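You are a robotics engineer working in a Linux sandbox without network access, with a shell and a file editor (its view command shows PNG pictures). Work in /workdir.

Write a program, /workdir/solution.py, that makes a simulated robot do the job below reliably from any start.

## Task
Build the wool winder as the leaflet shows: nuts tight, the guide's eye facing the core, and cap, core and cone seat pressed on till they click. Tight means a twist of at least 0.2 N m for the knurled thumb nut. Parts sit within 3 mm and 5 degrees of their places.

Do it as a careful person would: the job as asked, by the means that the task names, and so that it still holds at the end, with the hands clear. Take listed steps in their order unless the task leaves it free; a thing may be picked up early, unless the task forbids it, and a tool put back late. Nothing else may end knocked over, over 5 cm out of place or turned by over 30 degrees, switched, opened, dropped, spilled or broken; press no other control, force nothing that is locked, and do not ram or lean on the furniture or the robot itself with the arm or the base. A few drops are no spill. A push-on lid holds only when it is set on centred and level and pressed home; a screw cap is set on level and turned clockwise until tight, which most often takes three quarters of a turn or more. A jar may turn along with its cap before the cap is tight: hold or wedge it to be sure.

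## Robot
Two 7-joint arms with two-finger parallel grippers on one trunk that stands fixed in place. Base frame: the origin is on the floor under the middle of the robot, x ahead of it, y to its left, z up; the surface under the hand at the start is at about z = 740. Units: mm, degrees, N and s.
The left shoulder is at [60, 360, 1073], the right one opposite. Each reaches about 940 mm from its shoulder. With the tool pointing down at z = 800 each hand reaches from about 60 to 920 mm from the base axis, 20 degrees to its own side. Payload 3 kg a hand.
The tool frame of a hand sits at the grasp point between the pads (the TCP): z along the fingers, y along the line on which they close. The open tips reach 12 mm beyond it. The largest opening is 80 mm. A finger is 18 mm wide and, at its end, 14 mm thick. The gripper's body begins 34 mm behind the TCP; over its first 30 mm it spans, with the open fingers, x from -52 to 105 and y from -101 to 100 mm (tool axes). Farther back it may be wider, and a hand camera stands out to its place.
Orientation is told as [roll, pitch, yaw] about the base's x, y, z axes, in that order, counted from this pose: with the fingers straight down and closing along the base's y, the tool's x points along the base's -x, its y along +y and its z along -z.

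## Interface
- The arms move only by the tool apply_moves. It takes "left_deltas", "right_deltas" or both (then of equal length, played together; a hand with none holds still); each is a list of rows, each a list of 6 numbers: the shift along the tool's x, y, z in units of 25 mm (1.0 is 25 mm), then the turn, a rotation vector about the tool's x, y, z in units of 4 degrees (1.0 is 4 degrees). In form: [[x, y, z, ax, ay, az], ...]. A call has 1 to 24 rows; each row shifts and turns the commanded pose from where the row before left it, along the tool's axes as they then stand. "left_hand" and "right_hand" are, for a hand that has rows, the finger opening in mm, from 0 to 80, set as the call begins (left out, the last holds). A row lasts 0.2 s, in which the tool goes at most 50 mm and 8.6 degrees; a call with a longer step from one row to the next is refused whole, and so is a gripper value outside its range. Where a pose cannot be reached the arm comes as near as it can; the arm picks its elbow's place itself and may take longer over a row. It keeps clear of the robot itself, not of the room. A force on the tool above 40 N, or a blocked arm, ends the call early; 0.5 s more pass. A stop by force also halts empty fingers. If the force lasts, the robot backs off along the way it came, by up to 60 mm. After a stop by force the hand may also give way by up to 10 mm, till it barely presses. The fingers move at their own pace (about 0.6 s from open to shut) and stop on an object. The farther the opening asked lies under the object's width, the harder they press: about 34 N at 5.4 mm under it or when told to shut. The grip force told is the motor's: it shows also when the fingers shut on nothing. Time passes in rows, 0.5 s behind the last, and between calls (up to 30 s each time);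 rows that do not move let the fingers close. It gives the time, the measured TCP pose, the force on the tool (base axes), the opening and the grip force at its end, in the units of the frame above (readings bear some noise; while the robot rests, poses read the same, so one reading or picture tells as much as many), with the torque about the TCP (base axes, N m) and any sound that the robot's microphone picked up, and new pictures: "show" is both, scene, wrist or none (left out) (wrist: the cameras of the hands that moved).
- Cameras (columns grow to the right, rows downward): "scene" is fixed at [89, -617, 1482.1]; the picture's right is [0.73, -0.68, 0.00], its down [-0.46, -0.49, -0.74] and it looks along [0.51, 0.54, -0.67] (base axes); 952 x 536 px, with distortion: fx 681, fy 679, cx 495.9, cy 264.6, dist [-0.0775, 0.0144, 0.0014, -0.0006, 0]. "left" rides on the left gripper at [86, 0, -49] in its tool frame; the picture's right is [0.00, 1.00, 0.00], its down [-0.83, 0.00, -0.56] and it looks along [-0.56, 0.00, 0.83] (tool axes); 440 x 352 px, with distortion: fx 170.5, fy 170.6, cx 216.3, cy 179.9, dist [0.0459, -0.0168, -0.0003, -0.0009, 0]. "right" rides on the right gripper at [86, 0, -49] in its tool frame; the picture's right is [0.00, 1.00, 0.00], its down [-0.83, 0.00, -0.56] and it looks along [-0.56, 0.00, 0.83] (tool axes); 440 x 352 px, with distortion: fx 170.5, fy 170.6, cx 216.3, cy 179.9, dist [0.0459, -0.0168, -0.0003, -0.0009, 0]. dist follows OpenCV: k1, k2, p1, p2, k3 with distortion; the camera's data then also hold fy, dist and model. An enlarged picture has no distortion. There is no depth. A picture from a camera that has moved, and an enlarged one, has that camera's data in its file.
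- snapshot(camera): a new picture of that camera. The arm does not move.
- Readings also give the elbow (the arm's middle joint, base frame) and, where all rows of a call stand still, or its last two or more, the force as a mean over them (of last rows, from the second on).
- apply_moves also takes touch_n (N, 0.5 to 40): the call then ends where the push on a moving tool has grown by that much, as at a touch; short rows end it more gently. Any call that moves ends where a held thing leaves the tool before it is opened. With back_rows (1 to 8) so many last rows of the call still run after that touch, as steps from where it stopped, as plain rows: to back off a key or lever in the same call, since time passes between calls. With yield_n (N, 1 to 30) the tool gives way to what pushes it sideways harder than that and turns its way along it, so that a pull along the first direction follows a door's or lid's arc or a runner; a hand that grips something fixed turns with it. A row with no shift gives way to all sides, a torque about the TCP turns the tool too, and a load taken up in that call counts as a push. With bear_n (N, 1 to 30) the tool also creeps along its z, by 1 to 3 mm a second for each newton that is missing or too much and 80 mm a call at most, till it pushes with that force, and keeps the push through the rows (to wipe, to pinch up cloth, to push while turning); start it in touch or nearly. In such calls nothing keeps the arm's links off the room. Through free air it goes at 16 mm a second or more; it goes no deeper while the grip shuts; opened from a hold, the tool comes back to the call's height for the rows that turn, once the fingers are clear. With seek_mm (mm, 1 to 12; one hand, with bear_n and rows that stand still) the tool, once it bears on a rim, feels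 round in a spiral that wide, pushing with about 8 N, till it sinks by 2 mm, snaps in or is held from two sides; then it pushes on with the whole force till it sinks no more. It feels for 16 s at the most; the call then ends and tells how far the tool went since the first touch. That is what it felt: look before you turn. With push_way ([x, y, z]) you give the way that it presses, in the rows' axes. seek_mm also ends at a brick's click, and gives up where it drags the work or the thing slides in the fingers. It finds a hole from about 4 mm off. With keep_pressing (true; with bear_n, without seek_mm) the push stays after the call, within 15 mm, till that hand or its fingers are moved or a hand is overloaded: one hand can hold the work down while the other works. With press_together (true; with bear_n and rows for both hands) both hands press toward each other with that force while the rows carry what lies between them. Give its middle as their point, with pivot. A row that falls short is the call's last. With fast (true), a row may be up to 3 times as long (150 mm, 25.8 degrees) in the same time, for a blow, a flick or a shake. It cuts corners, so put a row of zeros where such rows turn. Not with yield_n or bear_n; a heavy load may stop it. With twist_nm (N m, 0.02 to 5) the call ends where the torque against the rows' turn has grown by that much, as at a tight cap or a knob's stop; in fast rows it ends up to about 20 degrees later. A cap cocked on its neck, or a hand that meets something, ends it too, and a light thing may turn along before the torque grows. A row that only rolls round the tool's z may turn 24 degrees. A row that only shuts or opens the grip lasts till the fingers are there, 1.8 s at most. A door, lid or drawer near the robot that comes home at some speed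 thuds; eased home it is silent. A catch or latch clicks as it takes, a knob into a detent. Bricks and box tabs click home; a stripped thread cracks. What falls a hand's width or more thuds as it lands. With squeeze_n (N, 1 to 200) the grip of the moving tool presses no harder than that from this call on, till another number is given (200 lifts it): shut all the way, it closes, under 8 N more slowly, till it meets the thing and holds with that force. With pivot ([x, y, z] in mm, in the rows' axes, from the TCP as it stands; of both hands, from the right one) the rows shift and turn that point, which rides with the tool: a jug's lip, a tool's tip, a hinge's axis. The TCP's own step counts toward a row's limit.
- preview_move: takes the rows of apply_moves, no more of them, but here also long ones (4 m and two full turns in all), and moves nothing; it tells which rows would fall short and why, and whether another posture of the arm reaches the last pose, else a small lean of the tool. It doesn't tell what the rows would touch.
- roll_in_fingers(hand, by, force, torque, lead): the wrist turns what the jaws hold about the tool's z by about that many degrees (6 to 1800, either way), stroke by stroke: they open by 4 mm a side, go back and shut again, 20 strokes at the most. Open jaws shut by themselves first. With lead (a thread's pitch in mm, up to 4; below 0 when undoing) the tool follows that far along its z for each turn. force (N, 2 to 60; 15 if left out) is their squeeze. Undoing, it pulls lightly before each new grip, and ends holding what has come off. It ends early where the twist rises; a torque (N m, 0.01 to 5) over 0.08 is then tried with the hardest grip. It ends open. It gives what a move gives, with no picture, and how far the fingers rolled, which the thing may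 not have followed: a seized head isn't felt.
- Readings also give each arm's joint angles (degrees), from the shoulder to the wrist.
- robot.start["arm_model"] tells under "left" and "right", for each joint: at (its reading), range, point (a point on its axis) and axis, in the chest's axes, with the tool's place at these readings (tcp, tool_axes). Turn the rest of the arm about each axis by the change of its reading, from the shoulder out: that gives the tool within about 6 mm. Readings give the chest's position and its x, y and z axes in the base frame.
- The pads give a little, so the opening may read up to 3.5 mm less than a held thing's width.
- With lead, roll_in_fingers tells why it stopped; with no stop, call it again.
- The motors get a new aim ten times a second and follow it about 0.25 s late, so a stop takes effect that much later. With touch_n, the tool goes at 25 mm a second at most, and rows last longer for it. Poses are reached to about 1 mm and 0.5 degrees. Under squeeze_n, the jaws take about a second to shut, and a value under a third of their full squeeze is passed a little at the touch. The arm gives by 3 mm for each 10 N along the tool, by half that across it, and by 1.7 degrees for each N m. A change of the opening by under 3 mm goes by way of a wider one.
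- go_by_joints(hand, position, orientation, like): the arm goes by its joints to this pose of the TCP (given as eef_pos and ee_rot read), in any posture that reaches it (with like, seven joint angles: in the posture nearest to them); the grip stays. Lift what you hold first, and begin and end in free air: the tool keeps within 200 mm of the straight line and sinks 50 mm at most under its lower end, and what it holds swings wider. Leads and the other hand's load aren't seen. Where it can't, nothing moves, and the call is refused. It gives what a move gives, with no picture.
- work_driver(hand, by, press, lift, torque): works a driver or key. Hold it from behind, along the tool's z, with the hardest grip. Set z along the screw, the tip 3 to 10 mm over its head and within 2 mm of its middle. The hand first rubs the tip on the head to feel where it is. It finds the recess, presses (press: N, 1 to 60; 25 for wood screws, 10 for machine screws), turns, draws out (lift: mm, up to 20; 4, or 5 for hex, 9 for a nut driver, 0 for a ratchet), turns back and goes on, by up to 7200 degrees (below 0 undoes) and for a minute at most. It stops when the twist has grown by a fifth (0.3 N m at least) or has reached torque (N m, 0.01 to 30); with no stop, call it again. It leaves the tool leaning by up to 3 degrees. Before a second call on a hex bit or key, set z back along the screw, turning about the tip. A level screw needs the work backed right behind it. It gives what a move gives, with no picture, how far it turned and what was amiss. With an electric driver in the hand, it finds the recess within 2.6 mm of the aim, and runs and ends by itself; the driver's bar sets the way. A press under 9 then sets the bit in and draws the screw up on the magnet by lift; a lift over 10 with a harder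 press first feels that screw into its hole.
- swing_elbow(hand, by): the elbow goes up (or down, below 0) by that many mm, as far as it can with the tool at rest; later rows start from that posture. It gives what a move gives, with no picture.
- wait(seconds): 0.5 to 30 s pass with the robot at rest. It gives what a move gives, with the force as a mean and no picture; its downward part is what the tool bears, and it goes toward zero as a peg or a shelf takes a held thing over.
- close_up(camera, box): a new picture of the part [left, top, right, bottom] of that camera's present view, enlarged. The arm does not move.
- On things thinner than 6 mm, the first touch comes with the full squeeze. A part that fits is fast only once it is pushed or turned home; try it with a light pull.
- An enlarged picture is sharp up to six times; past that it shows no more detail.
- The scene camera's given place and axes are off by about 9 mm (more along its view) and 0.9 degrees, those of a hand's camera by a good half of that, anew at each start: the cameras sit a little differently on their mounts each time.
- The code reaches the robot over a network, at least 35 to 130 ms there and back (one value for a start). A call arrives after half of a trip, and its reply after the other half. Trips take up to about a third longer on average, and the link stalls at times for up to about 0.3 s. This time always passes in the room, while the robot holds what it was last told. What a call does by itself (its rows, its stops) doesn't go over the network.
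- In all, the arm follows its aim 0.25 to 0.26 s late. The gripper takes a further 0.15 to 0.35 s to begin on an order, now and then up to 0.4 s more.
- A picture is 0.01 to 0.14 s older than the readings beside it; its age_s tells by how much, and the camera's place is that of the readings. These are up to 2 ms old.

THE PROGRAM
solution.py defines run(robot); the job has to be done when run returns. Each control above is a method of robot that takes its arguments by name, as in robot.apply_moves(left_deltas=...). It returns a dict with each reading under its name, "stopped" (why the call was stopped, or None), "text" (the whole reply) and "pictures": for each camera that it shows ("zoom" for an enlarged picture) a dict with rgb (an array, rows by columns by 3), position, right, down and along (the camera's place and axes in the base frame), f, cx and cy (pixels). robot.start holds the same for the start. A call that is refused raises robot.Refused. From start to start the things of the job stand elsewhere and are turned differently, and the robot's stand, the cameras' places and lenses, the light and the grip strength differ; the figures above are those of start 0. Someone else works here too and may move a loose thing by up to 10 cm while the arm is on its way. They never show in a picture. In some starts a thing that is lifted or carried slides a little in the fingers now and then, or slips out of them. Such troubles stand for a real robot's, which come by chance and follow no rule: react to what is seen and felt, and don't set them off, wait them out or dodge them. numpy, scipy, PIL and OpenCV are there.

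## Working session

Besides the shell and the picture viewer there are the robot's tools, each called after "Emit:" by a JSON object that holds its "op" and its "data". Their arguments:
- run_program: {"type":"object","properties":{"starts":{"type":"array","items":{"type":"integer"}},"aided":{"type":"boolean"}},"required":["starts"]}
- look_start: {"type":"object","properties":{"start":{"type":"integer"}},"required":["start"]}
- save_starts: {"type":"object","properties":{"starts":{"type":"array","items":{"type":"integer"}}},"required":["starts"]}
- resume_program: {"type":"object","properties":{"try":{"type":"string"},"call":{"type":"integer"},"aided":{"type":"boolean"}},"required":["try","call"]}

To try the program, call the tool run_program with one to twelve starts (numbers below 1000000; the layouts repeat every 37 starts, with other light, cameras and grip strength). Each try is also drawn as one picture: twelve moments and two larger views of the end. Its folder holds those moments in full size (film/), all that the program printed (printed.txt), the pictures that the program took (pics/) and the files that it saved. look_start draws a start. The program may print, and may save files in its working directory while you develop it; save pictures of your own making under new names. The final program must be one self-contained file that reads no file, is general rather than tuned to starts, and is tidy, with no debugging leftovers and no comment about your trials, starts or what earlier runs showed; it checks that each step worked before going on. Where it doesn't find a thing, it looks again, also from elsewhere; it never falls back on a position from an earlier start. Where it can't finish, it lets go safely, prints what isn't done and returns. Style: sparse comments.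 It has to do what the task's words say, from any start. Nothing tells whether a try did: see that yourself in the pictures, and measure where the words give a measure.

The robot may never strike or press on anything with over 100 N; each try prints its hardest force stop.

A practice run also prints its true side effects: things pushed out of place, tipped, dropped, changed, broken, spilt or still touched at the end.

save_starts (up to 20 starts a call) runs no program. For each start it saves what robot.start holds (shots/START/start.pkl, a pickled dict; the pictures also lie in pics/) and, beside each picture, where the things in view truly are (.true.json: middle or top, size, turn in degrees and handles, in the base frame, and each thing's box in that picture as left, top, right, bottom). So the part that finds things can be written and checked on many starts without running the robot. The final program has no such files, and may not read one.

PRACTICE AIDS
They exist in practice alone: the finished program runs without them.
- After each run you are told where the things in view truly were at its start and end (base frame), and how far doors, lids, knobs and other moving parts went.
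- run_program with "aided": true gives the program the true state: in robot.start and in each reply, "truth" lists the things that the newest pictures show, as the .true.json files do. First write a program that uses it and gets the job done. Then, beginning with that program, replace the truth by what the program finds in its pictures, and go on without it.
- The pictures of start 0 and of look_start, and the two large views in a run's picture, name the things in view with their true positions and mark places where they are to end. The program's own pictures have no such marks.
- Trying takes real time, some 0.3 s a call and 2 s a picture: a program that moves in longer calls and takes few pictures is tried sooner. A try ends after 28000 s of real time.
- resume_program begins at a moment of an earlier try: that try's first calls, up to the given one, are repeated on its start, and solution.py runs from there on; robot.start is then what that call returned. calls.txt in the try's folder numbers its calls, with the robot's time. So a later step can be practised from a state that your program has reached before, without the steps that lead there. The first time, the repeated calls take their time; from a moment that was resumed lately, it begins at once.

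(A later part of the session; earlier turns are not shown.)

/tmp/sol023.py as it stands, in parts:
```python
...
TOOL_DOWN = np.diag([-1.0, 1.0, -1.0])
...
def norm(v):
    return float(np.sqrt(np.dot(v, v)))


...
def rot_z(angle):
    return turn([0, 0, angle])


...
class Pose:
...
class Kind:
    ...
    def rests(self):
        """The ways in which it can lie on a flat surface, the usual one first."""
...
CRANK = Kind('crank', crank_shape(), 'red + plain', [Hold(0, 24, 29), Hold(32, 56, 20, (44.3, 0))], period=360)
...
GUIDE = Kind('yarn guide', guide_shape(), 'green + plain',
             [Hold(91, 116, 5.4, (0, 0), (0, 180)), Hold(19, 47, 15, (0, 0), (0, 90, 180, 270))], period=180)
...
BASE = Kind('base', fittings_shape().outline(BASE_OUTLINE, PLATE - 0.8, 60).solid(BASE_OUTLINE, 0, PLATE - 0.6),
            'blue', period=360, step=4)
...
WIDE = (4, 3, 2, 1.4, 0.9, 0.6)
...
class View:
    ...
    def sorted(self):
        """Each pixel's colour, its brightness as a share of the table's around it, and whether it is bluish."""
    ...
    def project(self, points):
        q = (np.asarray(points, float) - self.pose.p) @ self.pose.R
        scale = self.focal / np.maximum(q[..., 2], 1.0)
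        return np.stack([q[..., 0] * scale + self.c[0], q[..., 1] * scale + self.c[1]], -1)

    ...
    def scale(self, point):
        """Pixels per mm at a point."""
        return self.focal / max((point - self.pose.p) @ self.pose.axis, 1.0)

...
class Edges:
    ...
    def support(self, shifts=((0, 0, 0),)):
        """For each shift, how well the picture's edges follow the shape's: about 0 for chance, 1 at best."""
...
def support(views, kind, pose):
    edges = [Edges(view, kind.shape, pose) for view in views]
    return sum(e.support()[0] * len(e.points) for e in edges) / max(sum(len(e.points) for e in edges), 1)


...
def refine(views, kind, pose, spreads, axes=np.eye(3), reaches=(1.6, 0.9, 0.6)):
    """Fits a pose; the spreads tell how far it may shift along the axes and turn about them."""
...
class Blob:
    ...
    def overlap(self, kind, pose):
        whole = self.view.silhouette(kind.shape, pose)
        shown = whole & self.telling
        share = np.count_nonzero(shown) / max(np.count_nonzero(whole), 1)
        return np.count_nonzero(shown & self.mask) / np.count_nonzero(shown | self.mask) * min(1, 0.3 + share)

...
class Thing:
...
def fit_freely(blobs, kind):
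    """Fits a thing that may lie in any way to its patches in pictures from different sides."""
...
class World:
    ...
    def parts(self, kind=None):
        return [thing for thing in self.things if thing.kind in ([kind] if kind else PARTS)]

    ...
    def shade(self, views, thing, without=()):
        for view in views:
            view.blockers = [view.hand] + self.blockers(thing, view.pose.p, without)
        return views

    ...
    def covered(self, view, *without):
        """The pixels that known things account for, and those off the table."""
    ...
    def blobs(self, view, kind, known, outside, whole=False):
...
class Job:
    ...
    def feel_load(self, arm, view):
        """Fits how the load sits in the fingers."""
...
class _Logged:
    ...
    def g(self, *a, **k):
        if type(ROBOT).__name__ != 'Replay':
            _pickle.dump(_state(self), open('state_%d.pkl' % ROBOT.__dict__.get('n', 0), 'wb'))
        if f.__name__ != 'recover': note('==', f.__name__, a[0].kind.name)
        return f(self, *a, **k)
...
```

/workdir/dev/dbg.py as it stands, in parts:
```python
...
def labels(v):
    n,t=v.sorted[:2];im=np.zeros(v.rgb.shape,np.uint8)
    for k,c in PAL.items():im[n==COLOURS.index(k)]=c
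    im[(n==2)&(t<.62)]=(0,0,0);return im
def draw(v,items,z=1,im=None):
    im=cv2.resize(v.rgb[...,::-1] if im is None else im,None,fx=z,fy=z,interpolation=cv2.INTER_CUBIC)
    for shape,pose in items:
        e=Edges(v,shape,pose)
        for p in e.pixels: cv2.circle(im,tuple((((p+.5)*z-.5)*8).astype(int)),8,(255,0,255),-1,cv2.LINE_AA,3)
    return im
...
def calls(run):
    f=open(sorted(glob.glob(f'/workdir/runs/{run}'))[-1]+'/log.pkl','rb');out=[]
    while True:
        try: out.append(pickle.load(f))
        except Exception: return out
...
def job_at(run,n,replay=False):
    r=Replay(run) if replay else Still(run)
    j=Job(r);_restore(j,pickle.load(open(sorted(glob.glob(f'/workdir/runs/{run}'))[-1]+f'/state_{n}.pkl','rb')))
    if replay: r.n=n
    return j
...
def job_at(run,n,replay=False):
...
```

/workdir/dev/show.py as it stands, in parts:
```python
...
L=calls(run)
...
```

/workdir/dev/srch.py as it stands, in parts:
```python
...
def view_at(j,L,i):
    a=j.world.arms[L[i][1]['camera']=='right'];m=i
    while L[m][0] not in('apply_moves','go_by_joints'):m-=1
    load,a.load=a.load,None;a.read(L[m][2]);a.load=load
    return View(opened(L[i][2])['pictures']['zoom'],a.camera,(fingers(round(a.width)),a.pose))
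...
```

```bash
cd /workdir/dev; export OMP_NUM_THREADS=1 OPENBLAS_NUM_THREADS=1; cat show.py pics.py srch.py; awk '/fit yarn guide/{f=1} f' ../runs/023_start40/notes.txt | cut -c1-190 | sed -n 24,50p; python show.py 023_start40 583 612 right guide | cut -c1-260
```

```text
"show.py run a b side [truth word]"
from dbg import *
run,a,b,s=sys.argv[1],int(sys.argv[2]),int(sys.argv[3]),sys.argv[4];word=sys.argv[5] if len(sys.argv)>5 else None
L=calls(run)
for i in range(a,b+1):
    n,k,r=L[i]
    if n=='close_up':print(i,'pic');continue
    ex=[x[:170] for x in r['text'].split('\n') if any(w in x for w in('reach','stopped','short','heard','on the row','seek','felt','sank'))]
    kk={x.replace('_deltas',''):(len(y) if 'deltas' in x else y) for x,y in k.items() if x not in('like','orientation')}
    if n=='preview_move':print(i,'preview',kk,ex);continue
    p=np.array(r[s+'_eef_pos'])
    t=sorted([t for t in r.get('truth') or [] if word and word in t['name']],key=lambda t:norm(p-t['centre']))[:1]
    print(i,kk,p,r[s+'_ee_rot'],'w',r[s+'_gripper_width'],'q',np.array(r[s+'_joint angles']).astype(int),[(x['centre'],x['tilt']) for x in t],ex)
"pics.py run call call ... -> /tmp/a.png"
from dbg import *
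L=calls(sys.argv[1]);ims=[]
idx=[]
for a in sys.argv[2:]:
    lo,_,hi=a.partition('-');idx+=[i for i in range(int(lo),int(hi or lo)+1) if L[i][0]=='close_up']
for i in idx:
    im=cv2.resize(opened(L[i][2])['pictures']['zoom']['rgb'][...,::-1],(330,264),interpolation=cv2.INTER_AREA).copy()
    cv2.putText(im,str(i),(4,18),0,.6,(0,255,255),2);ims.append(im)
while len(ims)%5 and len(ims)>5: ims.append(ims[0]*0)
cv2.imwrite('/tmp/a.png',np.vstack([np.hstack(ims[i:i+5]) for i in range(0,len(ims),5)]))
"srch.py run state kindname pic pic..: sightings in these pictures"
from dbg import *
def view_at(j,L,i):
    a=j.world.arms[L[i][1]['camera']=='right'];m=i
    while L[m][0] not in('apply_moves','go_by_joints'):m-=1
    load,a.load=a.load,None;a.read(L[m][2]);a.load=load
    return View(opened(L[i][2])['pictures']['zoom'],a.camera,(fingers(round(a.width)),a.pose))
if __name__=='__main__':
    run,n=sys.argv[1],int(sys.argv[2]);j=job_at(run,n);w=j.world;L=calls(run)
    kinds=[k for k in PARTS if w.lacks(k)];print([k.name for k in kinds])
    V=[view_at(j,L,int(i)) for i in sys.argv[3:]]
    for vs in (V[:1],V):
        t0=time.time()
        for t in w.sightings(vs,kinds,True)[:7]: print(len(vs),t.kind.name,t.centre,t.pose.axis,np.round(t.scores[t.kind],2),'overlap %.2f'%t.blob.overlap(t.kind,t.pose),[o.kind.name for o in w.parts() if o.accounts_for(t)])
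        print(round(time.time()-t0,1),'s')
[612 1172s]   verify yarn guide 0.3 [-1.72 -0.11 -0.23] turn 0.37
[615 1180s]   verify yarn guide 0.0 [ 0.92 -0.01  0.08] turn 9.91
[617 1184s]   verify yarn guide 0.03 [-0.56  1.27 -0.  ] turn 4.85
[617 1184s] TROUBLE Trouble('the yarn guide is not on its seat') ((left [556.3 154.3 895.5] None) (right [ 425.6 -479.5 1026.8] None))
[617 1184s] == fit yarn guide
[617 1184s] search yarn guide 0
[639 1213s] study ((yarn guide 0.4)) [553.76 155.6  774.61] [ 0.07 -0.99  0.08]
[640 1227s] unwind left (-143.9 40.2 129.0 149.0 -34.3 63.8 9.8)
[645 1237s] examine yarn guide ((yarn guide 0.25)) [ 0.16  0.19 -0.26]
[645 1237s] TROUBLE Trouble('the yarn guide could not be taken') ((left [558.2  95.1 834.3] None) (right [ 431.5 -476.4 1029.2] None))
[645 1237s] == fit yarn guide
[645 1237s] search yarn guide 0
[668 1272s] study ((yarn guide 0.25)) [558.85 155.34 766.72] [ 0.18 -0.98 -0.04]
[668 1272s] TROUBLE Trouble('the yarn guide could not be taken') ((left [566.8 210.8 862.3] None) (right [ 430.5 -485.1 1029.3] None))
[668 1272s] == fit yarn guide
[668 1272s] search yarn guide 0
[690 1307s] study ((yarn guide 0.36)) [555.72 155.53 775.15] [ 0.1  -0.99  0.08]
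[690 1307s] TROUBLE Trouble('the yarn guide could not be taken') ((left [569.  208.2 867.9] None) (right [ 430.5 -479.1 1028.4] None))
[691 1313s] == fit yarn guide
[691 1313s] search yarn guide 0
[713 1343s] study ((yarn guide 0.19)) [563.44 220.39 792.98] [0.2  0.95 0.25]
[713 1343s] TROUBLE Trouble('the yarn guide could not be taken') ((left [565.2 217.4 866.5] None) (right [ 430.7 -482.1 1037.2] None))
[713 1343s] == fit yarn guide
[713 1343s] search yarn guide 0
[735 1377s] study ((yarn guide 0.13)) [561.83 216.85 791.97] [0.23 0.94 0.26]
[735 1377s] TROUBLE Trouble('the yarn guide could not be taken') ((left [564.1 215.8 866.4] None) (right [ 434.3 -474.6 1024.1] None))
[735 1377s] == fit yarn guide
583 pic
584 {'right': 1, 'right_hand': 17.4} [ 762.2 -176.5  888.7] [-0.4, -0.1, -1.5] w 17.6 q [13 43  1 81 -1 55 17] [([761.0, -176.0, 807.0], 0)] []
585 {'right': 6, 'touch_n': 12} [ 761.  -175.1  861.1] [-0.4, -0.1, -1.5] w 17.6 q [13 45  1 82 -1 52 17] [([761.0, -176.0, 807.0], 0)] []
586 {'right': 1, 'squeeze_n': 200, 'right_hand': 0.0} [ 761.  -175.2  861. ] [-0.4, -0.1, -1.5] w 4.5 q [13 45  1 82 -1 52 17] [([761.0, -176.0, 807.0], 0)] []
587 {'right': 17} [553.  184.4 892.3] [0.0, 0.2, 89.9] w 4.4 q [ 32  46  21  78 -18  58 -32] [([553.0, 184.0, 836.0], 2)] []
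588 pic
589 {'right': 2} [552.6 156.4 891. ] [-0.1, 0.2, 90.0] w 4.4 q [ 29  42  21  85 -18  55 -33] [([553.0, 156.0, 834.0], 2)] []
590 {'right': 1} [552.9 154.2 890.5] [-0.1, 0.2, 90.5] w 4.4 q [ 29  42  21  86 -18  55 -34] [([553.0, 154.0, 834.0], 2)] []
591 {'right': 1} [552.9 154.1 890. ] [0.3, -0.1, 90.5] w 4.4 q [ 28  42  22  85 -17  55 -34] [([552.0, 154.0, 833.0], 2)] []
592 {'right': 6, 'touch_n': 7.0} [552.6 154.  885.2] [0.3, -0.1, 90.5] w 4.4 q [ 28  43  21  86 -17  54 -34] [([552.0, 153.0, 829.0], 3)] ["stopped in row 4 (right hand): the force on the tool changed by as much as was asked; the commanded pose now lies on the
593 {'right': 2, 'bear_n': 8, 'seek_mm': 4} [553.4 154.3 882.9] [0.1, -0.4, 90.0] w 4.5 q [ 29  43  21  86 -17  53 -34] [([553.0, 153.0, 828.0], 3)] []
594 {'right': 5, 'touch_n': 7.0} [553.5 153.8 883. ] [0.5, 0.1, 90.0] w 4.5 q [ 29  43  21  85 -17  54 -34] [([552.0, 152.0, 829.0], 4)] ["stopped in row 3 (right hand): the force on the tool changed by as much as was asked; the commanded pose now lies on the 
595 {'right': 2, 'bear_n': 8, 'seek_mm': 4} [553.6 153.7 880.7] [0.2, 0.0, 90.9] w 4.7 q [ 29  43  21  85 -18  54 -35] [([553.0, 152.0, 828.0], 3)] []
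596 {'right': 4, 'touch_n': 7.0} [553.7 153.9 880.6] [0.2, 0.0, 90.4] w 4.7 q [ 29  43  21  85 -17  54 -34] [([553.0, 151.0, 829.0], 5)] ["stopped in row 3 (right hand): the force on the tool changed by as much as was asked; the commanded pose now lies on the 
597 {'right': 2, 'bear_n': 8, 'seek_mm': 4} [553.2 153.3 878.7] [0.2, -0.4, 90.2] w 4.7 q [ 29  43  21  86 -17  53 -34] [([553.0, 151.0, 828.0], 4)] []
598 {'right': 4, 'touch_n': 7.0} [553.2 153.3 878.8] [0.4, -0.2, 90.2] w 4.7 q [ 29  43  21  86 -17  53 -34] [([553.0, 150.0, 829.0], 4)] ["stopped in row 3 (right hand): the force on the tool changed by as much as was asked; the commanded pose now lies on the
599 {'right': 2, 'bear_n': 8, 'seek_mm': 4} [552.3 153.3 876.9] [0.3, 0.0, 91.2] w 4.8 q [ 29  43  21  86 -17  53 -35] [([552.0, 151.0, 828.0], 4)] []
600 {'right': 3, 'touch_n': 7.0} [553.1 153.6 877.1] [0.5, 0.1, 90.8] w 4.8 q [ 29  43  21  85 -17  54 -35] [([553.0, 150.0, 829.0], 5)] ["stopped in row 3 (right hand): the force on the tool changed by as much as was asked; the commanded pose now lies on the 
601 {'right': 2, 'bear_n': 8, 'seek_mm': 4} [553.  153.3 875.1] [0.3, -0.4, 90.5] w 4.7 q [ 29  43  21  86 -17  53 -34] [([553.0, 151.0, 828.0], 3)] []
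602 {'right': 3, 'touch_n': 7.0} [553.4 152.2 875.3] [0.2, -0.5, 90.5] w 4.7 q [ 29  43  21  86 -17  52 -34] [([553.0, 150.0, 829.0], 3)] ["stopped in row 3 (right hand): the force on the tool changed by as much as was asked; the commanded pose now lies on the
603 {'right': 2, 'bear_n': 8, 'seek_mm': 4} [553.9 151.5 873.3] [0.3, -0.3, 90.6] w 4.7 q [ 29  43  21  86 -17  53 -35] [([553.0, 150.0, 829.0], 3)] []
604 {'right': 2, 'touch_n': 7.0} [553.7 150.6 873.4] [0.4, 0.0, 90.5] w 4.7 q [ 29  43  21  86 -17  53 -35] [([553.0, 149.0, 829.0], 3)] ["stopped in row 2 (right hand): the force on the tool changed by as much as was asked; the commanded pose now lies on the 
605 {'right': 2, 'bear_n': 8, 'seek_mm': 4} [554.6 151.2 871.5] [0.1, -0.2, 90.6] w 4.8 q [ 29  43  20  86 -17  52 -35] [([554.0, 150.0, 828.0], 3)] []
606 {'right': 2, 'touch_n': 7.0} [553.7 150.2 871.3] [0.2, 0.0, 90.6] w 4.8 q [ 29  43  20  86 -17  53 -35] [([553.0, 149.0, 829.0], 3)] ["stopped in row 2 (right hand): the force on the tool changed by as much as was asked; the commanded pose now lies on the 
607 {'right': 2, 'bear_n': 8, 'seek_mm': 4} [554.4 150.4 869. ] [0.4, -0.1, 90.6] w 4.8 q [ 29  44  20  86 -17  52 -35] [([554.0, 150.0, 828.0], 2)] []
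608 {'right': 1, 'right_hand': 16.5} [553.9 150.2 869.1] [0.3, -0.1, 90.8] w 16.9 q [ 29  44  20  86 -17  52 -35] [([550.0, 207.0, 779.0], 85)] []
609 {'right': 3} [553.7 150.2 906.3] [0.3, -0.1, 90.8] w 16.9 q [ 28  40  21  86 -16  56 -35] [([550.0, 207.0, 770.0], 96)] []
610 pic
611 {'right': 9, 'right_hand': 80.0} [538.  173.7 885.9] [0.0, 20.2, 119.7] w 79.8 q [ 40  48  18  74 -33  71 -51] [([550.0, 207.0, 770.0], 96)] []
612 pic
```

```bash
cd /workdir/dev; export OMP_NUM_THREADS=1 OPENBLAS_NUM_THREADS=1; cat > g1.py <<'E'
from srch import *
run='023_start40';j=job_at(run,581);w=j.world;L=calls(run)
print([t for t in L[588][2]['truth'] if 'guide' in t['name']],[t for t in L[592][2]['truth'] if 'guide' in t['name']])
v=view_at(j,L,588);arm=w.arms[1];g=w.parts(GUIDE)[0]
arm.load=g;arm.grip=Pose([0,0,113],rot_z(0)@TOOL_DOWN).inv;g.pose=arm.pose@arm.grip
j.feel_load(arm,v);print(g.pose.p,g.centre,g.pose.axis)
a=draw(v,[(GUIDE.shape,g.pose),(BASE.shape,arm.base)],2)
cv2.imwrite('/tmp/a.png',np.hstack([cv2.resize(v.rgb[...,::-1],None,fx=2,fy=2,interpolation=cv2.INTER_CUBIC),a]))
E
python g1.py
```

```text
[{'name': 'yarn guide', 'centre': [553.0, 184.0, 835.0], 'size': [29.0, 16.0, 117.0], 'yaw': 90.0, 'tilt': 2, 'foot_top_z': [776.0, 895.0]}] [{'name': 'yarn guide', 'centre': [552.0, 153.0, 829.0], 'size': [29.0, 16.0, 117.0], 'yaw': 91.0, 'tilt': 3, 'foot_top_z': [769.0, 888.0]}]
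  load [0.57, 0.62] [1.58 0.55 2.36] [ 0.1  -0.11  0.06]
[552.55 182.53 776.94] [552.45 182.63 835.02] [-0.  0.  1.]
```

View /tmp/a.png

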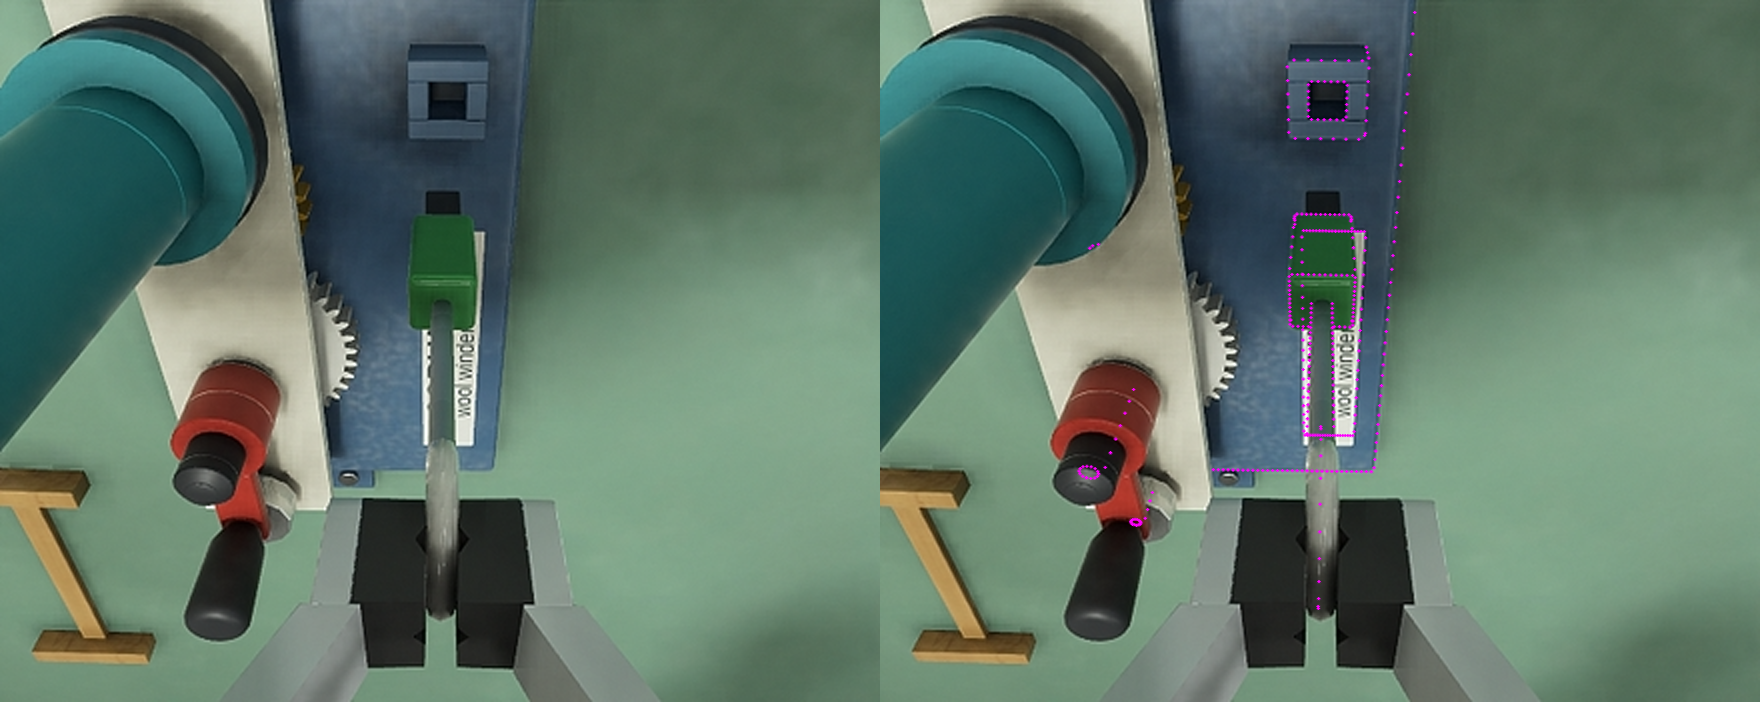

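```bash
cd /workdir/dev; for d in ../runs/02[23]_*/ ../runs/019_*/; do echo "$(basename $d): $(awk '/== fit yarn guide/{f=1} f' $d/notes.txt | grep -E "load|lowered|sought" | head -5 | sed -E 's/^\[[0-9]+ [0-9]+s\] +//; s/force \[[^]]*\]//; s/clock.*//' | tr '\n' '|' | tr -s ' ' | cut -c1-260)"; done
```

```text
022_start10: load (0.64 0.56) [-0.5 0.48 0.11] [0.09 0.91 0.1 ]|lowered -0.22 off [1.29 0.34]|
022_start13: load (0.59 0.52) [-0.79 0.59 0.38] [0.18 0.44 0.13]|lowered -0.55 off [-0.77 0.26]|
022_start15: 
022_start16: load (0.67 0.6) [-2.09 0.4 0.47] [ 0.1 1.08 -0.03]|lowered -0.22 off [-1.01 -0. ]|
022_start17: load (0.55 0.5) [-0.66 -0.02 -0.77] [ 0.02 0.45 -0.11]|lowered 0.93 off [ 0.43 -0.06]|
022_start18: load (0.37 0.35) [-0.99 0.26 1.96] [0.01 0.83 0.04]|lowered 16.03 off [-0.11 0.86]|sought -2.66 off [1.99 5.46] |
022_start19: load (0.66 0.6) [-0.68 0.59 -0.48] [0.18 0.04 0.03]|lowered 0.55 off [ 0.59 -0.02]|
022_start38: load (0.63 0.55) [-0.52 -0.52 1.28] [ 0.06 0.59 -0.21]|lowered -0.96 off [-0.11 0.71]|
022_start6: load (0.67 0.6) [-0.5 0.27 -1.45] [0.04 0.4 0. ]|lowered 1.4 off [-0.19 0.19]|
022_start7: load (0.33 0.32) [-1.86 0.1 1.62] [0.08 0.92 0.01]|lowered -1.43 off [ 0.05 -0.18]|
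023_start15: load (0.6 0.51) [-0.67 0.58 -0.23] [ 0.25 0.46 -0.07]|lowered 0.18 off [-0.27 0.2 ]|
023_start37: load (0.66 0.6) [-0.01 0.73 -0.03] [-0.01 0.7 0.01]|lowered 0.29 off [-0.51 -0.28]|
023_start39: load (0.59 0.55) [-0.04 0.41 0.35] [-0.05 0.95 -0.01]|lowered -0.13 off [ 0.23 -0.05]|
023_start40: load (0.57 0.61) [0.85 0.52 2.98] [ 0.12 -0.03 0.09]|lowered 17.23 off [-0.3 -0.41]|sought 14.92 off [0.89 0.51] |lowered 15.04 off [ 0.18 -1. ]|sought 12.73 off [ 0.91 -0.91] |
023_start41: load (0.64 0.39) [-0.68 -0.53 -0.36] [ 0.2 0.46 -0.29]|lowered 0.33 off [1.3 0.25]|
023_start42: load (0.65 0.53) [ 0.62 -0.66 -0.1 ] [-0.05 0.72 -0.18]|lowered 0.07 off [ 0.97 -0.86]|
023_start44: load (0.63 0.59) [-0.17 0.83 -0.4 ] [-0.22 1.06 0.25]|lowered 0.27 off [ 0.03 -0.24]|
023_start45: 
023_start50: load (0.64 0.58) [ 0.62 -0.25 -0.25] [ 0.2 0.55 -0.11]|lowered 0.33 off [0.93 0.81]|
023_start51: 
023_start52: 
023_start86: load (0.64 0.62) [-0.67 0.23 0.04] [-0.31 0.7 0.18]|lowered 0.23 off [ 0.97 -0.18]|
019_start10: load (0.58 0.54) [-0.5 0.4 -0.13] [ 0.12 -1.2 0.07]|lowered 1.92 off [1.05 0.89]|
019_start11: load (0.61 0.56) [-1.45 0.33 1.22] [0.12 0.75 0.02]|lowered -1.02 off [-0.53 0.73]|
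019_start38: load (0.65 0.6) [-0. 0.18 0.58] [-0.02 0.48 0.26]|lowered -0.44 off [1.04 0.55]|
019_start49: load (0.67 0.58) [-1.31 0.58 0.73] [-0.16 0.95 -0.02]|lowered -0.68 off [0.31 0.15]|
019_start6: 
019_start7: 
019_start8: load (0.62 0.59) [-0.11 0.63 0.63] [-0.08 0.66 0.07]|lowered -0.67 off [ 0.53 -0.08]|
019_start9: load (0.62 0.57) [ 0.11 0.4 -0.58] [ 0.06 0.12 -0.17]|lowered 0.65 off [ 0.15 -0.66]|
```

```bash
cd /workdir/dev; export OMP_NUM_THREADS=1 OPENBLAS_NUM_THREADS=1; cat > g2.py <<'E'
from srch import *
ims=[]
for run,n,pics in(('023_start52',726,range(740,746)),('023_start40',617,range(634,646))):
    j=job_at(run,n);w=j.world;L=calls(run)
    for i in pics:
        if L[i][0]=='close_up':
            v=view_at(j,L,i);T=[t for t in L[i][2]['truth'] if 'guide' in t['name']];print(i,T,v.pose.p,v.scale(np.array(T[0]['centre'])) if T else 0)
            ims.append(cv2.putText(v.rgb[...,::-1].copy(),str(i),(4,18),0,.6,(0,255,255),2))
while len(ims)%4: ims.append(ims[0]*0)
cv2.imwrite('/tmp/a.png',np.vstack([np.hstack(ims[i:i+4]) for i in range(0,len(ims),4)]))
E
python g2.py;  python show.py 023_start52 443 454 right guide | cut -c1-230
```

```text
742 [{'name': 'yarn guide', 'centre': [495.0, -68.0, 751.0], 'size': [29.0, 16.0, 117.0], 'yaw': 30.0, 'tilt': 86, 'foot_top_z': [733.0, 769.0]}] [ 476.7  -170.2   910.92] 2.006431141684866
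745 [{'name': 'yarn guide', 'centre': [495.0, -68.0, 751.0], 'size': [29.0, 16.0, 117.0], 'yaw': 30.0, 'tilt': 86, 'foot_top_z': [733.0, 769.0]}] [479.32  37.96 913.42] 2.0076265341869886
634 [{'name': 'yarn guide', 'centre': [550.0, 207.0, 770.0], 'size': [29.0, 16.0, 117.0], 'yaw': -90.0, 'tilt': 96, 'foot_top_z': [750.0, 791.0]}] [ 669.21 -219.36 1075.57] 1.8823007882891818
637 [{'name': 'yarn guide', 'centre': [550.0, 207.0, 770.0], 'size': [29.0, 16.0, 117.0], 'yaw': -90.0, 'tilt': 96, 'foot_top_z': [750.0, 791.0]}] [497.71 303.11 908.91] 2.0463434677815453
639 [{'name': 'yarn guide', 'centre': [550.0, 207.0, 770.0], 'size': [29.0, 16.0, 117.0], 'yaw': -90.0, 'tilt': 96, 'foot_top_z': [750.0, 791.0]}] [649.27 214.83 909.62] 2.1065953940517863
645 [{'name': 'yarn guide', 'centre': [550.0, 207.0, 770.0], 'size': [29.0, 16.0, 117.0], 'yaw': -90.0, 'tilt': 96, 'foot_top_z': [750.0, 791.0]}] [553.03 169.01 891.98] 2.6612828785942475
443 pic
444 {'right': 2, 'right_hand': 17.4} [ 693.4 -418.4  887.5] [-0.3, 0.0, -11.1] w 17.5 q [-35  32  32 106 -23  47  20] [([694.0, -416.0, 807.0], 0)] []
445 {'right': 6, 'touch_n': 12} [ 692.5 -417.   859.7] [-0.3, 0.0, -11.1] w 17.5 q [-33  35  30 107 -25  44  22] [([694.0, -416.0, 807.0], 0)] []
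446 {'right': 1, 'squeeze_n': 200, 'right_hand': 0.0} [ 692.5 -416.9  859.8] [-0.3, 0.0, -11.1] w 4.4 q [-33  35  30 107 -25  44  22] [([694.0, -417.0, 807.0], 0)] []
447 {'right': 16} [ 439.3 -103.4  865.3] [-0.1, 0.1, 29.8] w 4.4 q [-23  13  54 144 -22  29  20] [([438.0, -104.0, 809.0], 4)] []
448 pic
449 {'right': 1} [ 444.  -100.6  858.5] [0.0, -0.9, 29.8] w 4.4 q [-21  15  52 144 -26  27  22] [([443.0, -101.0, 802.0], 3)] []
450 {'right': 1} [443.5 -98.  861.1] [0.1, -0.9, 29.8] w 4.4 q [-23  15  53 143 -26  28  23] [([443.0, -98.0, 805.0], 3)] []
451 {'right': 1} [443.1 -97.6 862.2] [-0.3, -1.5, 29.8] w 4.4 q [-22  14  53 144 -26  28  24] [([443.0, -98.0, 806.0], 2)] []
452 {'right': 4, 'touch_n': 4.0} [442.5 -96.9 854.9] [-0.3, -1.5, 29.8] w 4.4 q [-21  16  51 144 -29  27  25] [([443.0, -97.0, 799.0], 2)] ["stopped in row 4 (right hand): the force on the tool changed by as much as was asked; the
453 {'right': 1, 'right_hand': 16.4} [443.  -97.7 854.9] [-0.3, -1.5, 29.8] w 16.1 q [-21  16  51 144 -29  27  25] [([495.0, -68.0, 752.0], 85)] []
454 {'right': 3} [442.1 -99.1 897.3] [-0.3, -1.7, 29.8] w 16.1 q [-30   6  64 145 -11  30  12] [([495.0, -68.0, 751.0], 86)] []
```

View /tmp/a.png

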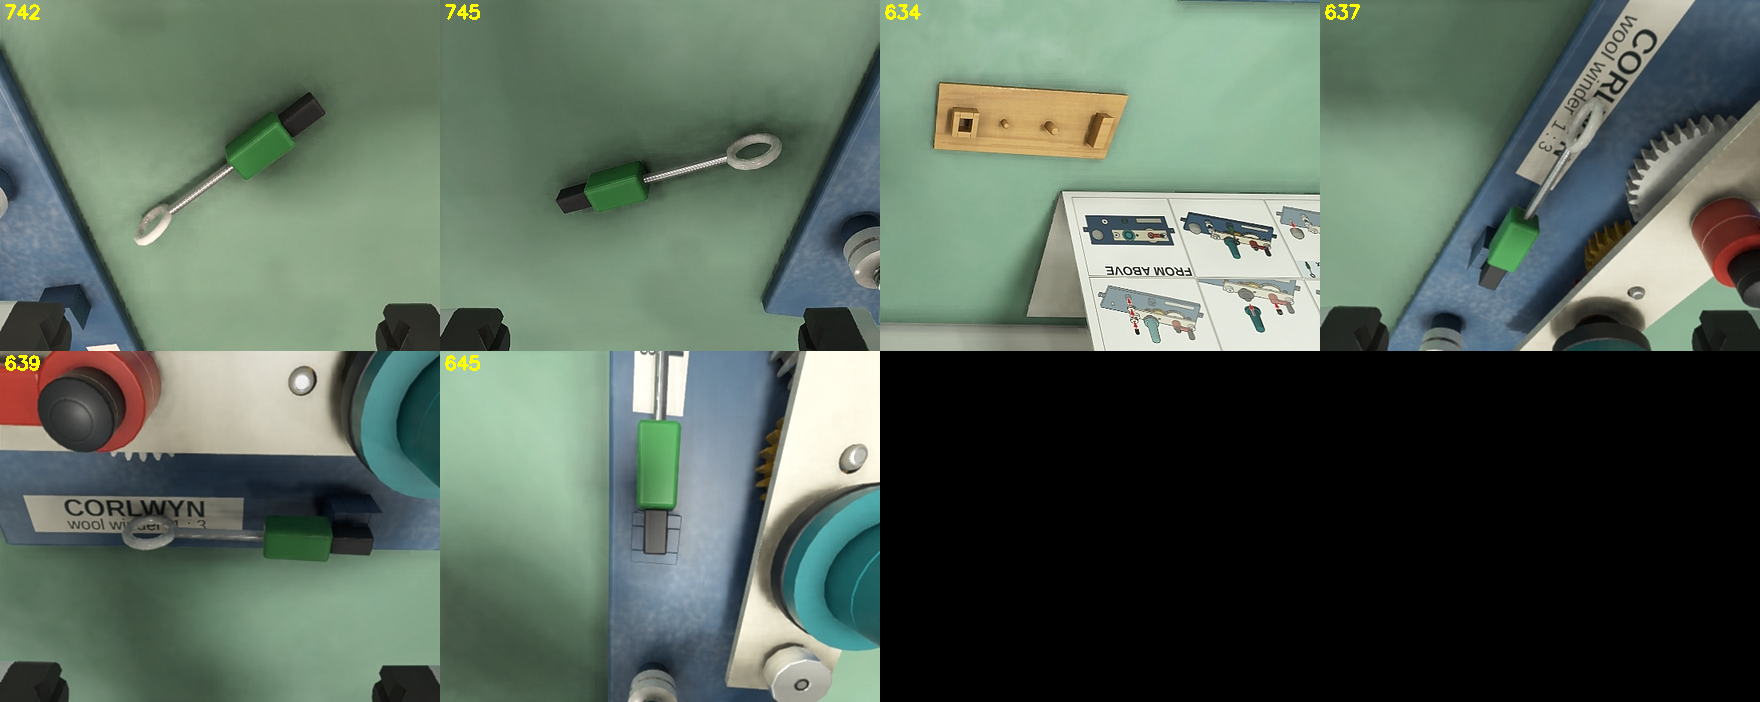

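```bash
cd /workdir/dev; export OMP_NUM_THREADS=1 OPENBLAS_NUM_THREADS=1; cat > g3.py <<'E'
from srch import *
ims=[]
for run,n,pics in(('023_start45',288,range(302,307)),('023_start45',288,range(320,325)),('023_start51',212,range(212,217)),('023_start51',212,range(220,223))):
    j=job_at(run,n);w=j.world;L=calls(run)
    for i in pics:
        if L[i][0]=='close_up':
            v=view_at(j,L,i);T=[t for t in L[i][2]['truth'] if ('crank' if '45' in run else 'cover') in t['name']];print(i,T)
            ims.append(cv2.putText(v.rgb[...,::-1].copy(),str(i),(4,18),0,.6,(0,255,255),2))
            if '45' in run and i<310: ims.append(labels(v))
    del L
while len(ims)%4: ims.append(ims[0]*0)
cv2.imwrite('/tmp/a.png',np.vstack([np.hstack(ims[i:i+4]) for i in range(0,len(ims),4)]))
E
python g3.py
```

```text
304 [{'name': 'red crank', 'centre': [702.0, -197.0, 753.0], 'size': [69.0, 30.0, 58.0], 'yaw': -47.0, 'tilt': 88, 'foot_top_z': [732.0, 773.0]}]
306 [{'name': 'red crank', 'centre': [702.0, -197.0, 753.0], 'size': [69.0, 30.0, 58.0], 'yaw': -47.0, 'tilt': 88, 'foot_top_z': [732.0, 773.0]}]
322 [{'name': 'red crank', 'centre': [702.0, -197.0, 753.0], 'size': [69.0, 30.0, 58.0], 'yaw': -47.0, 'tilt': 88, 'foot_top_z': [732.0, 773.0]}]
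324 [{'name': 'red crank', 'centre': [702.0, -197.0, 753.0], 'size': [69.0, 30.0, 58.0], 'yaw': -47.0, 'tilt': 88, 'foot_top_z': [732.0, 773.0]}]
214 [{'name': 'gear cover', 'centre': [635.0, 56.0, 768.0], 'size': [236.0, 52.0, 6.0], 'yaw': -87.0, 'tilt': 30, 'foot_top_z': [752.0, 783.0]}]
216 [{'name': 'gear cover', 'centre': [635.0, 56.0, 768.0], 'size': [236.0, 52.0, 6.0], 'yaw': -87.0, 'tilt': 30, 'foot_top_z': [752.0, 783.0]}]
222 [{'name': 'gear cover', 'centre': [635.0, 56.0, 768.0], 'size': [236.0, 52.0, 6.0], 'yaw': -87.0, 'tilt': 30, 'foot_top_z': [752.0, 783.0]}]
```

View /tmp/a.png

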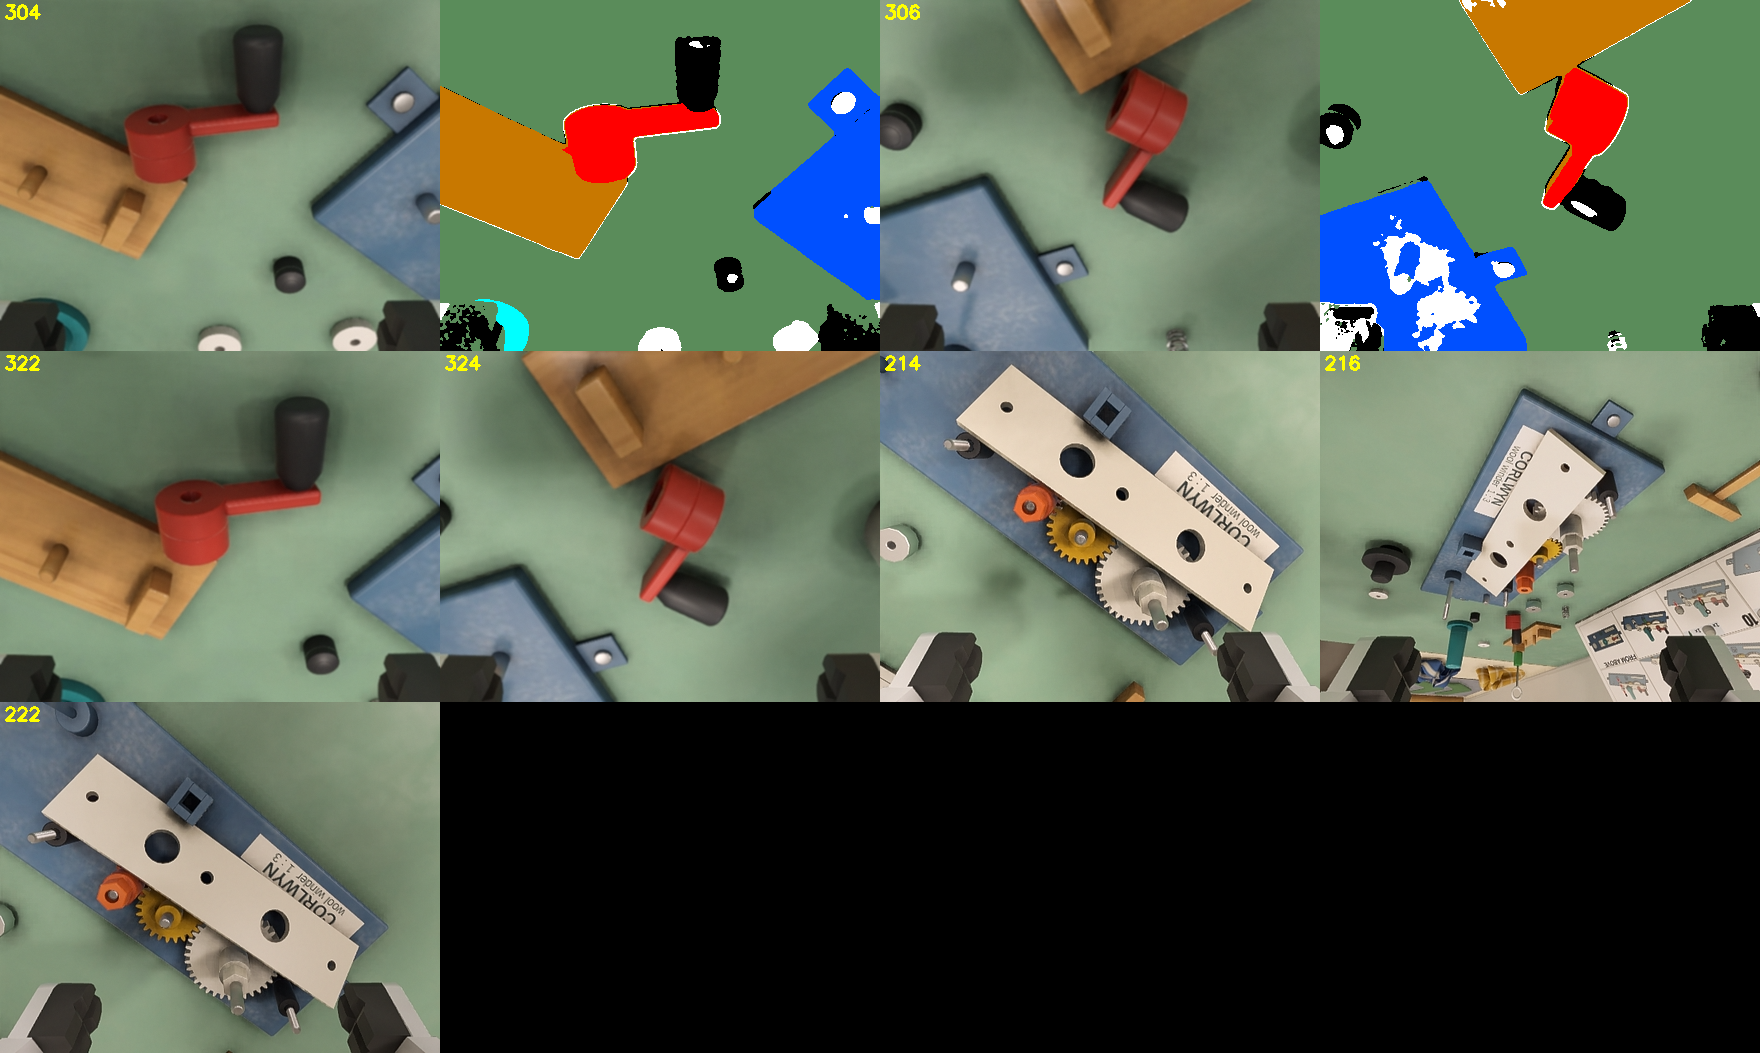

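```bash
cd /workdir/dev; export OMP_NUM_THREADS=1 OPENBLAS_NUM_THREADS=1; cat > c1.py <<'E'
from srch import *
run='023_start45';j=job_at(run,288);w=j.world;L=calls(run)
V=[view_at(j,L,i) for i in(304,306)];del L
thing=Thing(CRANK,Pose([702,-197,753]-CRANK.middle));w.things.append(thing);kind=CRANK;blobs=[]
for view in V:
    for whole in (False,True):
        patches = [(norm(blob.centre - view.project(thing.centre)) / view.scale(thing.centre), blob) for blob in w.blobs(view, kind, *w.covered(view, thing), whole)]
        print(whole,[(round(o),b.area) for o,b in patches])
        blobs += [blob for off, blob in sorted(patches, key=by_first)[:1] if off < kind.radius + 15]
w.shade(V,thing)
fit,pose=fit_freely(blobs,kind);print(fit,pose(kind.middle),pose.axis)
print([R[2].round(2) for R in CRANK.rests])
ims=[draw(v,[(kind.shape,pose)]) for v in V]+[np.dstack([b.mask*255,b.telling*120,b.mask*0]).astype(np.uint8) for b in blobs]
while len(ims)%4: ims.append(ims[0]*0)
cv2.imwrite('/tmp/a.png',np.vstack([np.hstack(ims[i:i+4]) for i in range(0,len(ims),4)]))
print([(t.kind.name,t.centre) for t in w.things if norm(t.centre-thing.centre)<130])
E
python c1.py
```

```text
False [(16, np.int64(6620))]
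True [(11, np.int64(8429))]
False [(17, np.int64(5720))]
True [(13, np.int64(7092))]
0.103371814 [ 706.81 -193.9   758.37] [-0.56 -0.26 -0.79]
[array([-0.43,  0.  ,  0.9 ]), array([-0.98,  0.  ,  0.18]), array([-0.1,  1. ,  0. ]), array([-0.1, -1. ,  0. ]), array([ 0.47,  0.47, -0.74]), array([ 0.47, -0.47, -0.74]), array([ 0.54, -0.2 , -0.82]), array([ 0.54,  0.2 , -0.82])]
[('rack', array([ 784.5 , -250.39,  753.99])), ('cone seat', array([ 674.06, -296.63,  757.88])), ('axle cap', array([756.07, -91.32, 748.06])), ('axle cap', array([ 669.08, -193.78,  747.99])), ('crank', array([ 702., -197.,  753.]))]
```

View /tmp/a.png

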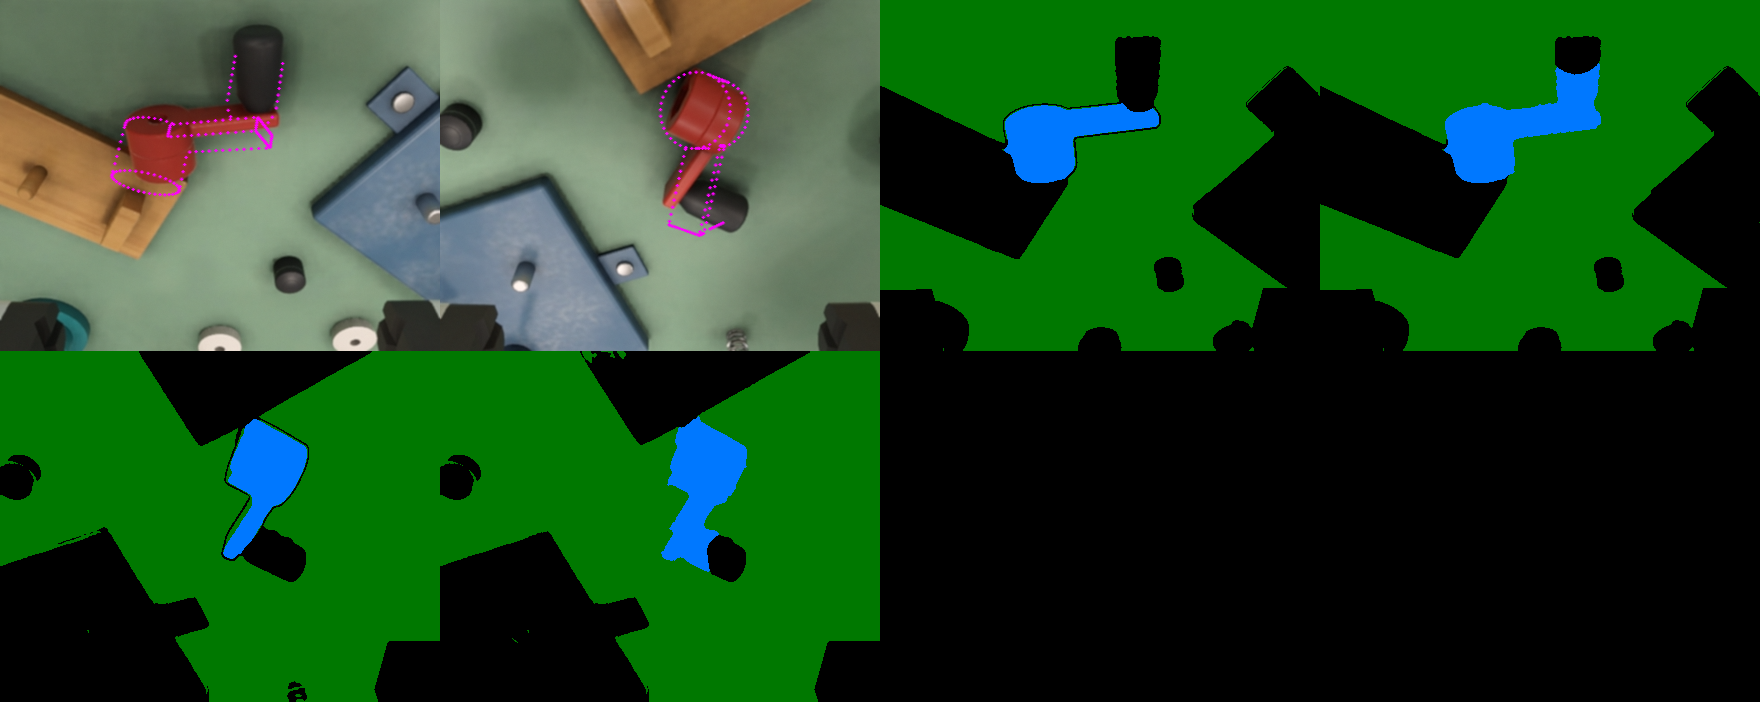

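```bash
cd /workdir/dev; export OMP_NUM_THREADS=1 OPENBLAS_NUM_THREADS=1; cat > c2.py <<'E'
from srch import *
run='023_start45';j=job_at(run,288);w=j.world;L=calls(run)
V=[view_at(j,L,i) for i in(304,306)];del L
w.things=[t for t in w.things if norm(t.centre-[669,-194,748])>5]
thing=Thing(CRANK,Pose([702,-197,753]-CRANK.middle));w.things.append(thing);kind=CRANK;blobs=[]
for view in V:
    for whole in (False,True):
        patches = [(norm(blob.centre - view.project(thing.centre)) / view.scale(thing.centre), blob) for blob in w.blobs(view, kind, *w.covered(view, thing), whole)]
        blobs += [blob for off, blob in sorted(patches, key=by_first)[:1] if off < kind.radius + 15]
w.shade(V,thing)
fit,pose=fit_freely(blobs,kind);print(fit,pose(kind.middle),pose.axis)
res=[]
for R in kind.rests[2:4]:
  for a in range(0,360,6):
    Q=rot_z(a)@R;p=Pose([702,-197,753]-Q@kind.middle,Q);res.append((np.mean([b.overlap(kind,p) for b in blobs]),p))
o,p=max(res,key=by_first);print(o,p.axis,p.R[:,0],[b.overlap(kind,p) for b in blobs],support(V,kind,p))
q=refine(V,kind,p,(4,4,4,10,10,10),reaches=WIDE);print(support(V,kind,q),q(kind.middle),q.axis,[b.overlap(kind,q) for b in blobs],q(kind.corners)[:,2].min())
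ims=[draw(v,[(kind.shape,x)],2) for x in(p,q) for v in V]
cv2.imwrite('/tmp/a.png',np.vstack([np.hstack(ims[i:i+2]) for i in range(0,len(ims),2)]))
print([vars(a.camera) for a in w.arms])
E
python c2.py
```

```text
0.7185959 [ 701.82 -195.84  752.84] [-0.73 -0.68  0.01]
0.8479399303087436 [-0.74 -0.67  0.  ] [-0.67  0.74 -0.1 ] [np.float64(0.8134364271496244), np.float64(0.8489923869234214), np.float64(0.8581712360238934), np.float64(0.8711596711380355)] 0.45224047
0.71837807 [ 701.81 -195.83  752.83] [-0.73 -0.68  0.01] [np.float64(0.8609912383941415), np.float64(0.8864175022789426), np.float64(0.8890629896584142), np.float64(0.9035048802129547)] 739.7045214986563
[{'mount': array([ 0.83,  5.18,  4.34, -0.02,  0.17,  0.06, -0.05]), 'tint': array([0.06, 0.04]), 'light': np.float32(123.47208)}, {'mount': array([  2.5 ,   4.18, -14.6 ,   0.38,   0.06,   0.23,   0.13]), 'tint': array([0.11, 0.02]), 'light': np.float32(151.05069)}]
```

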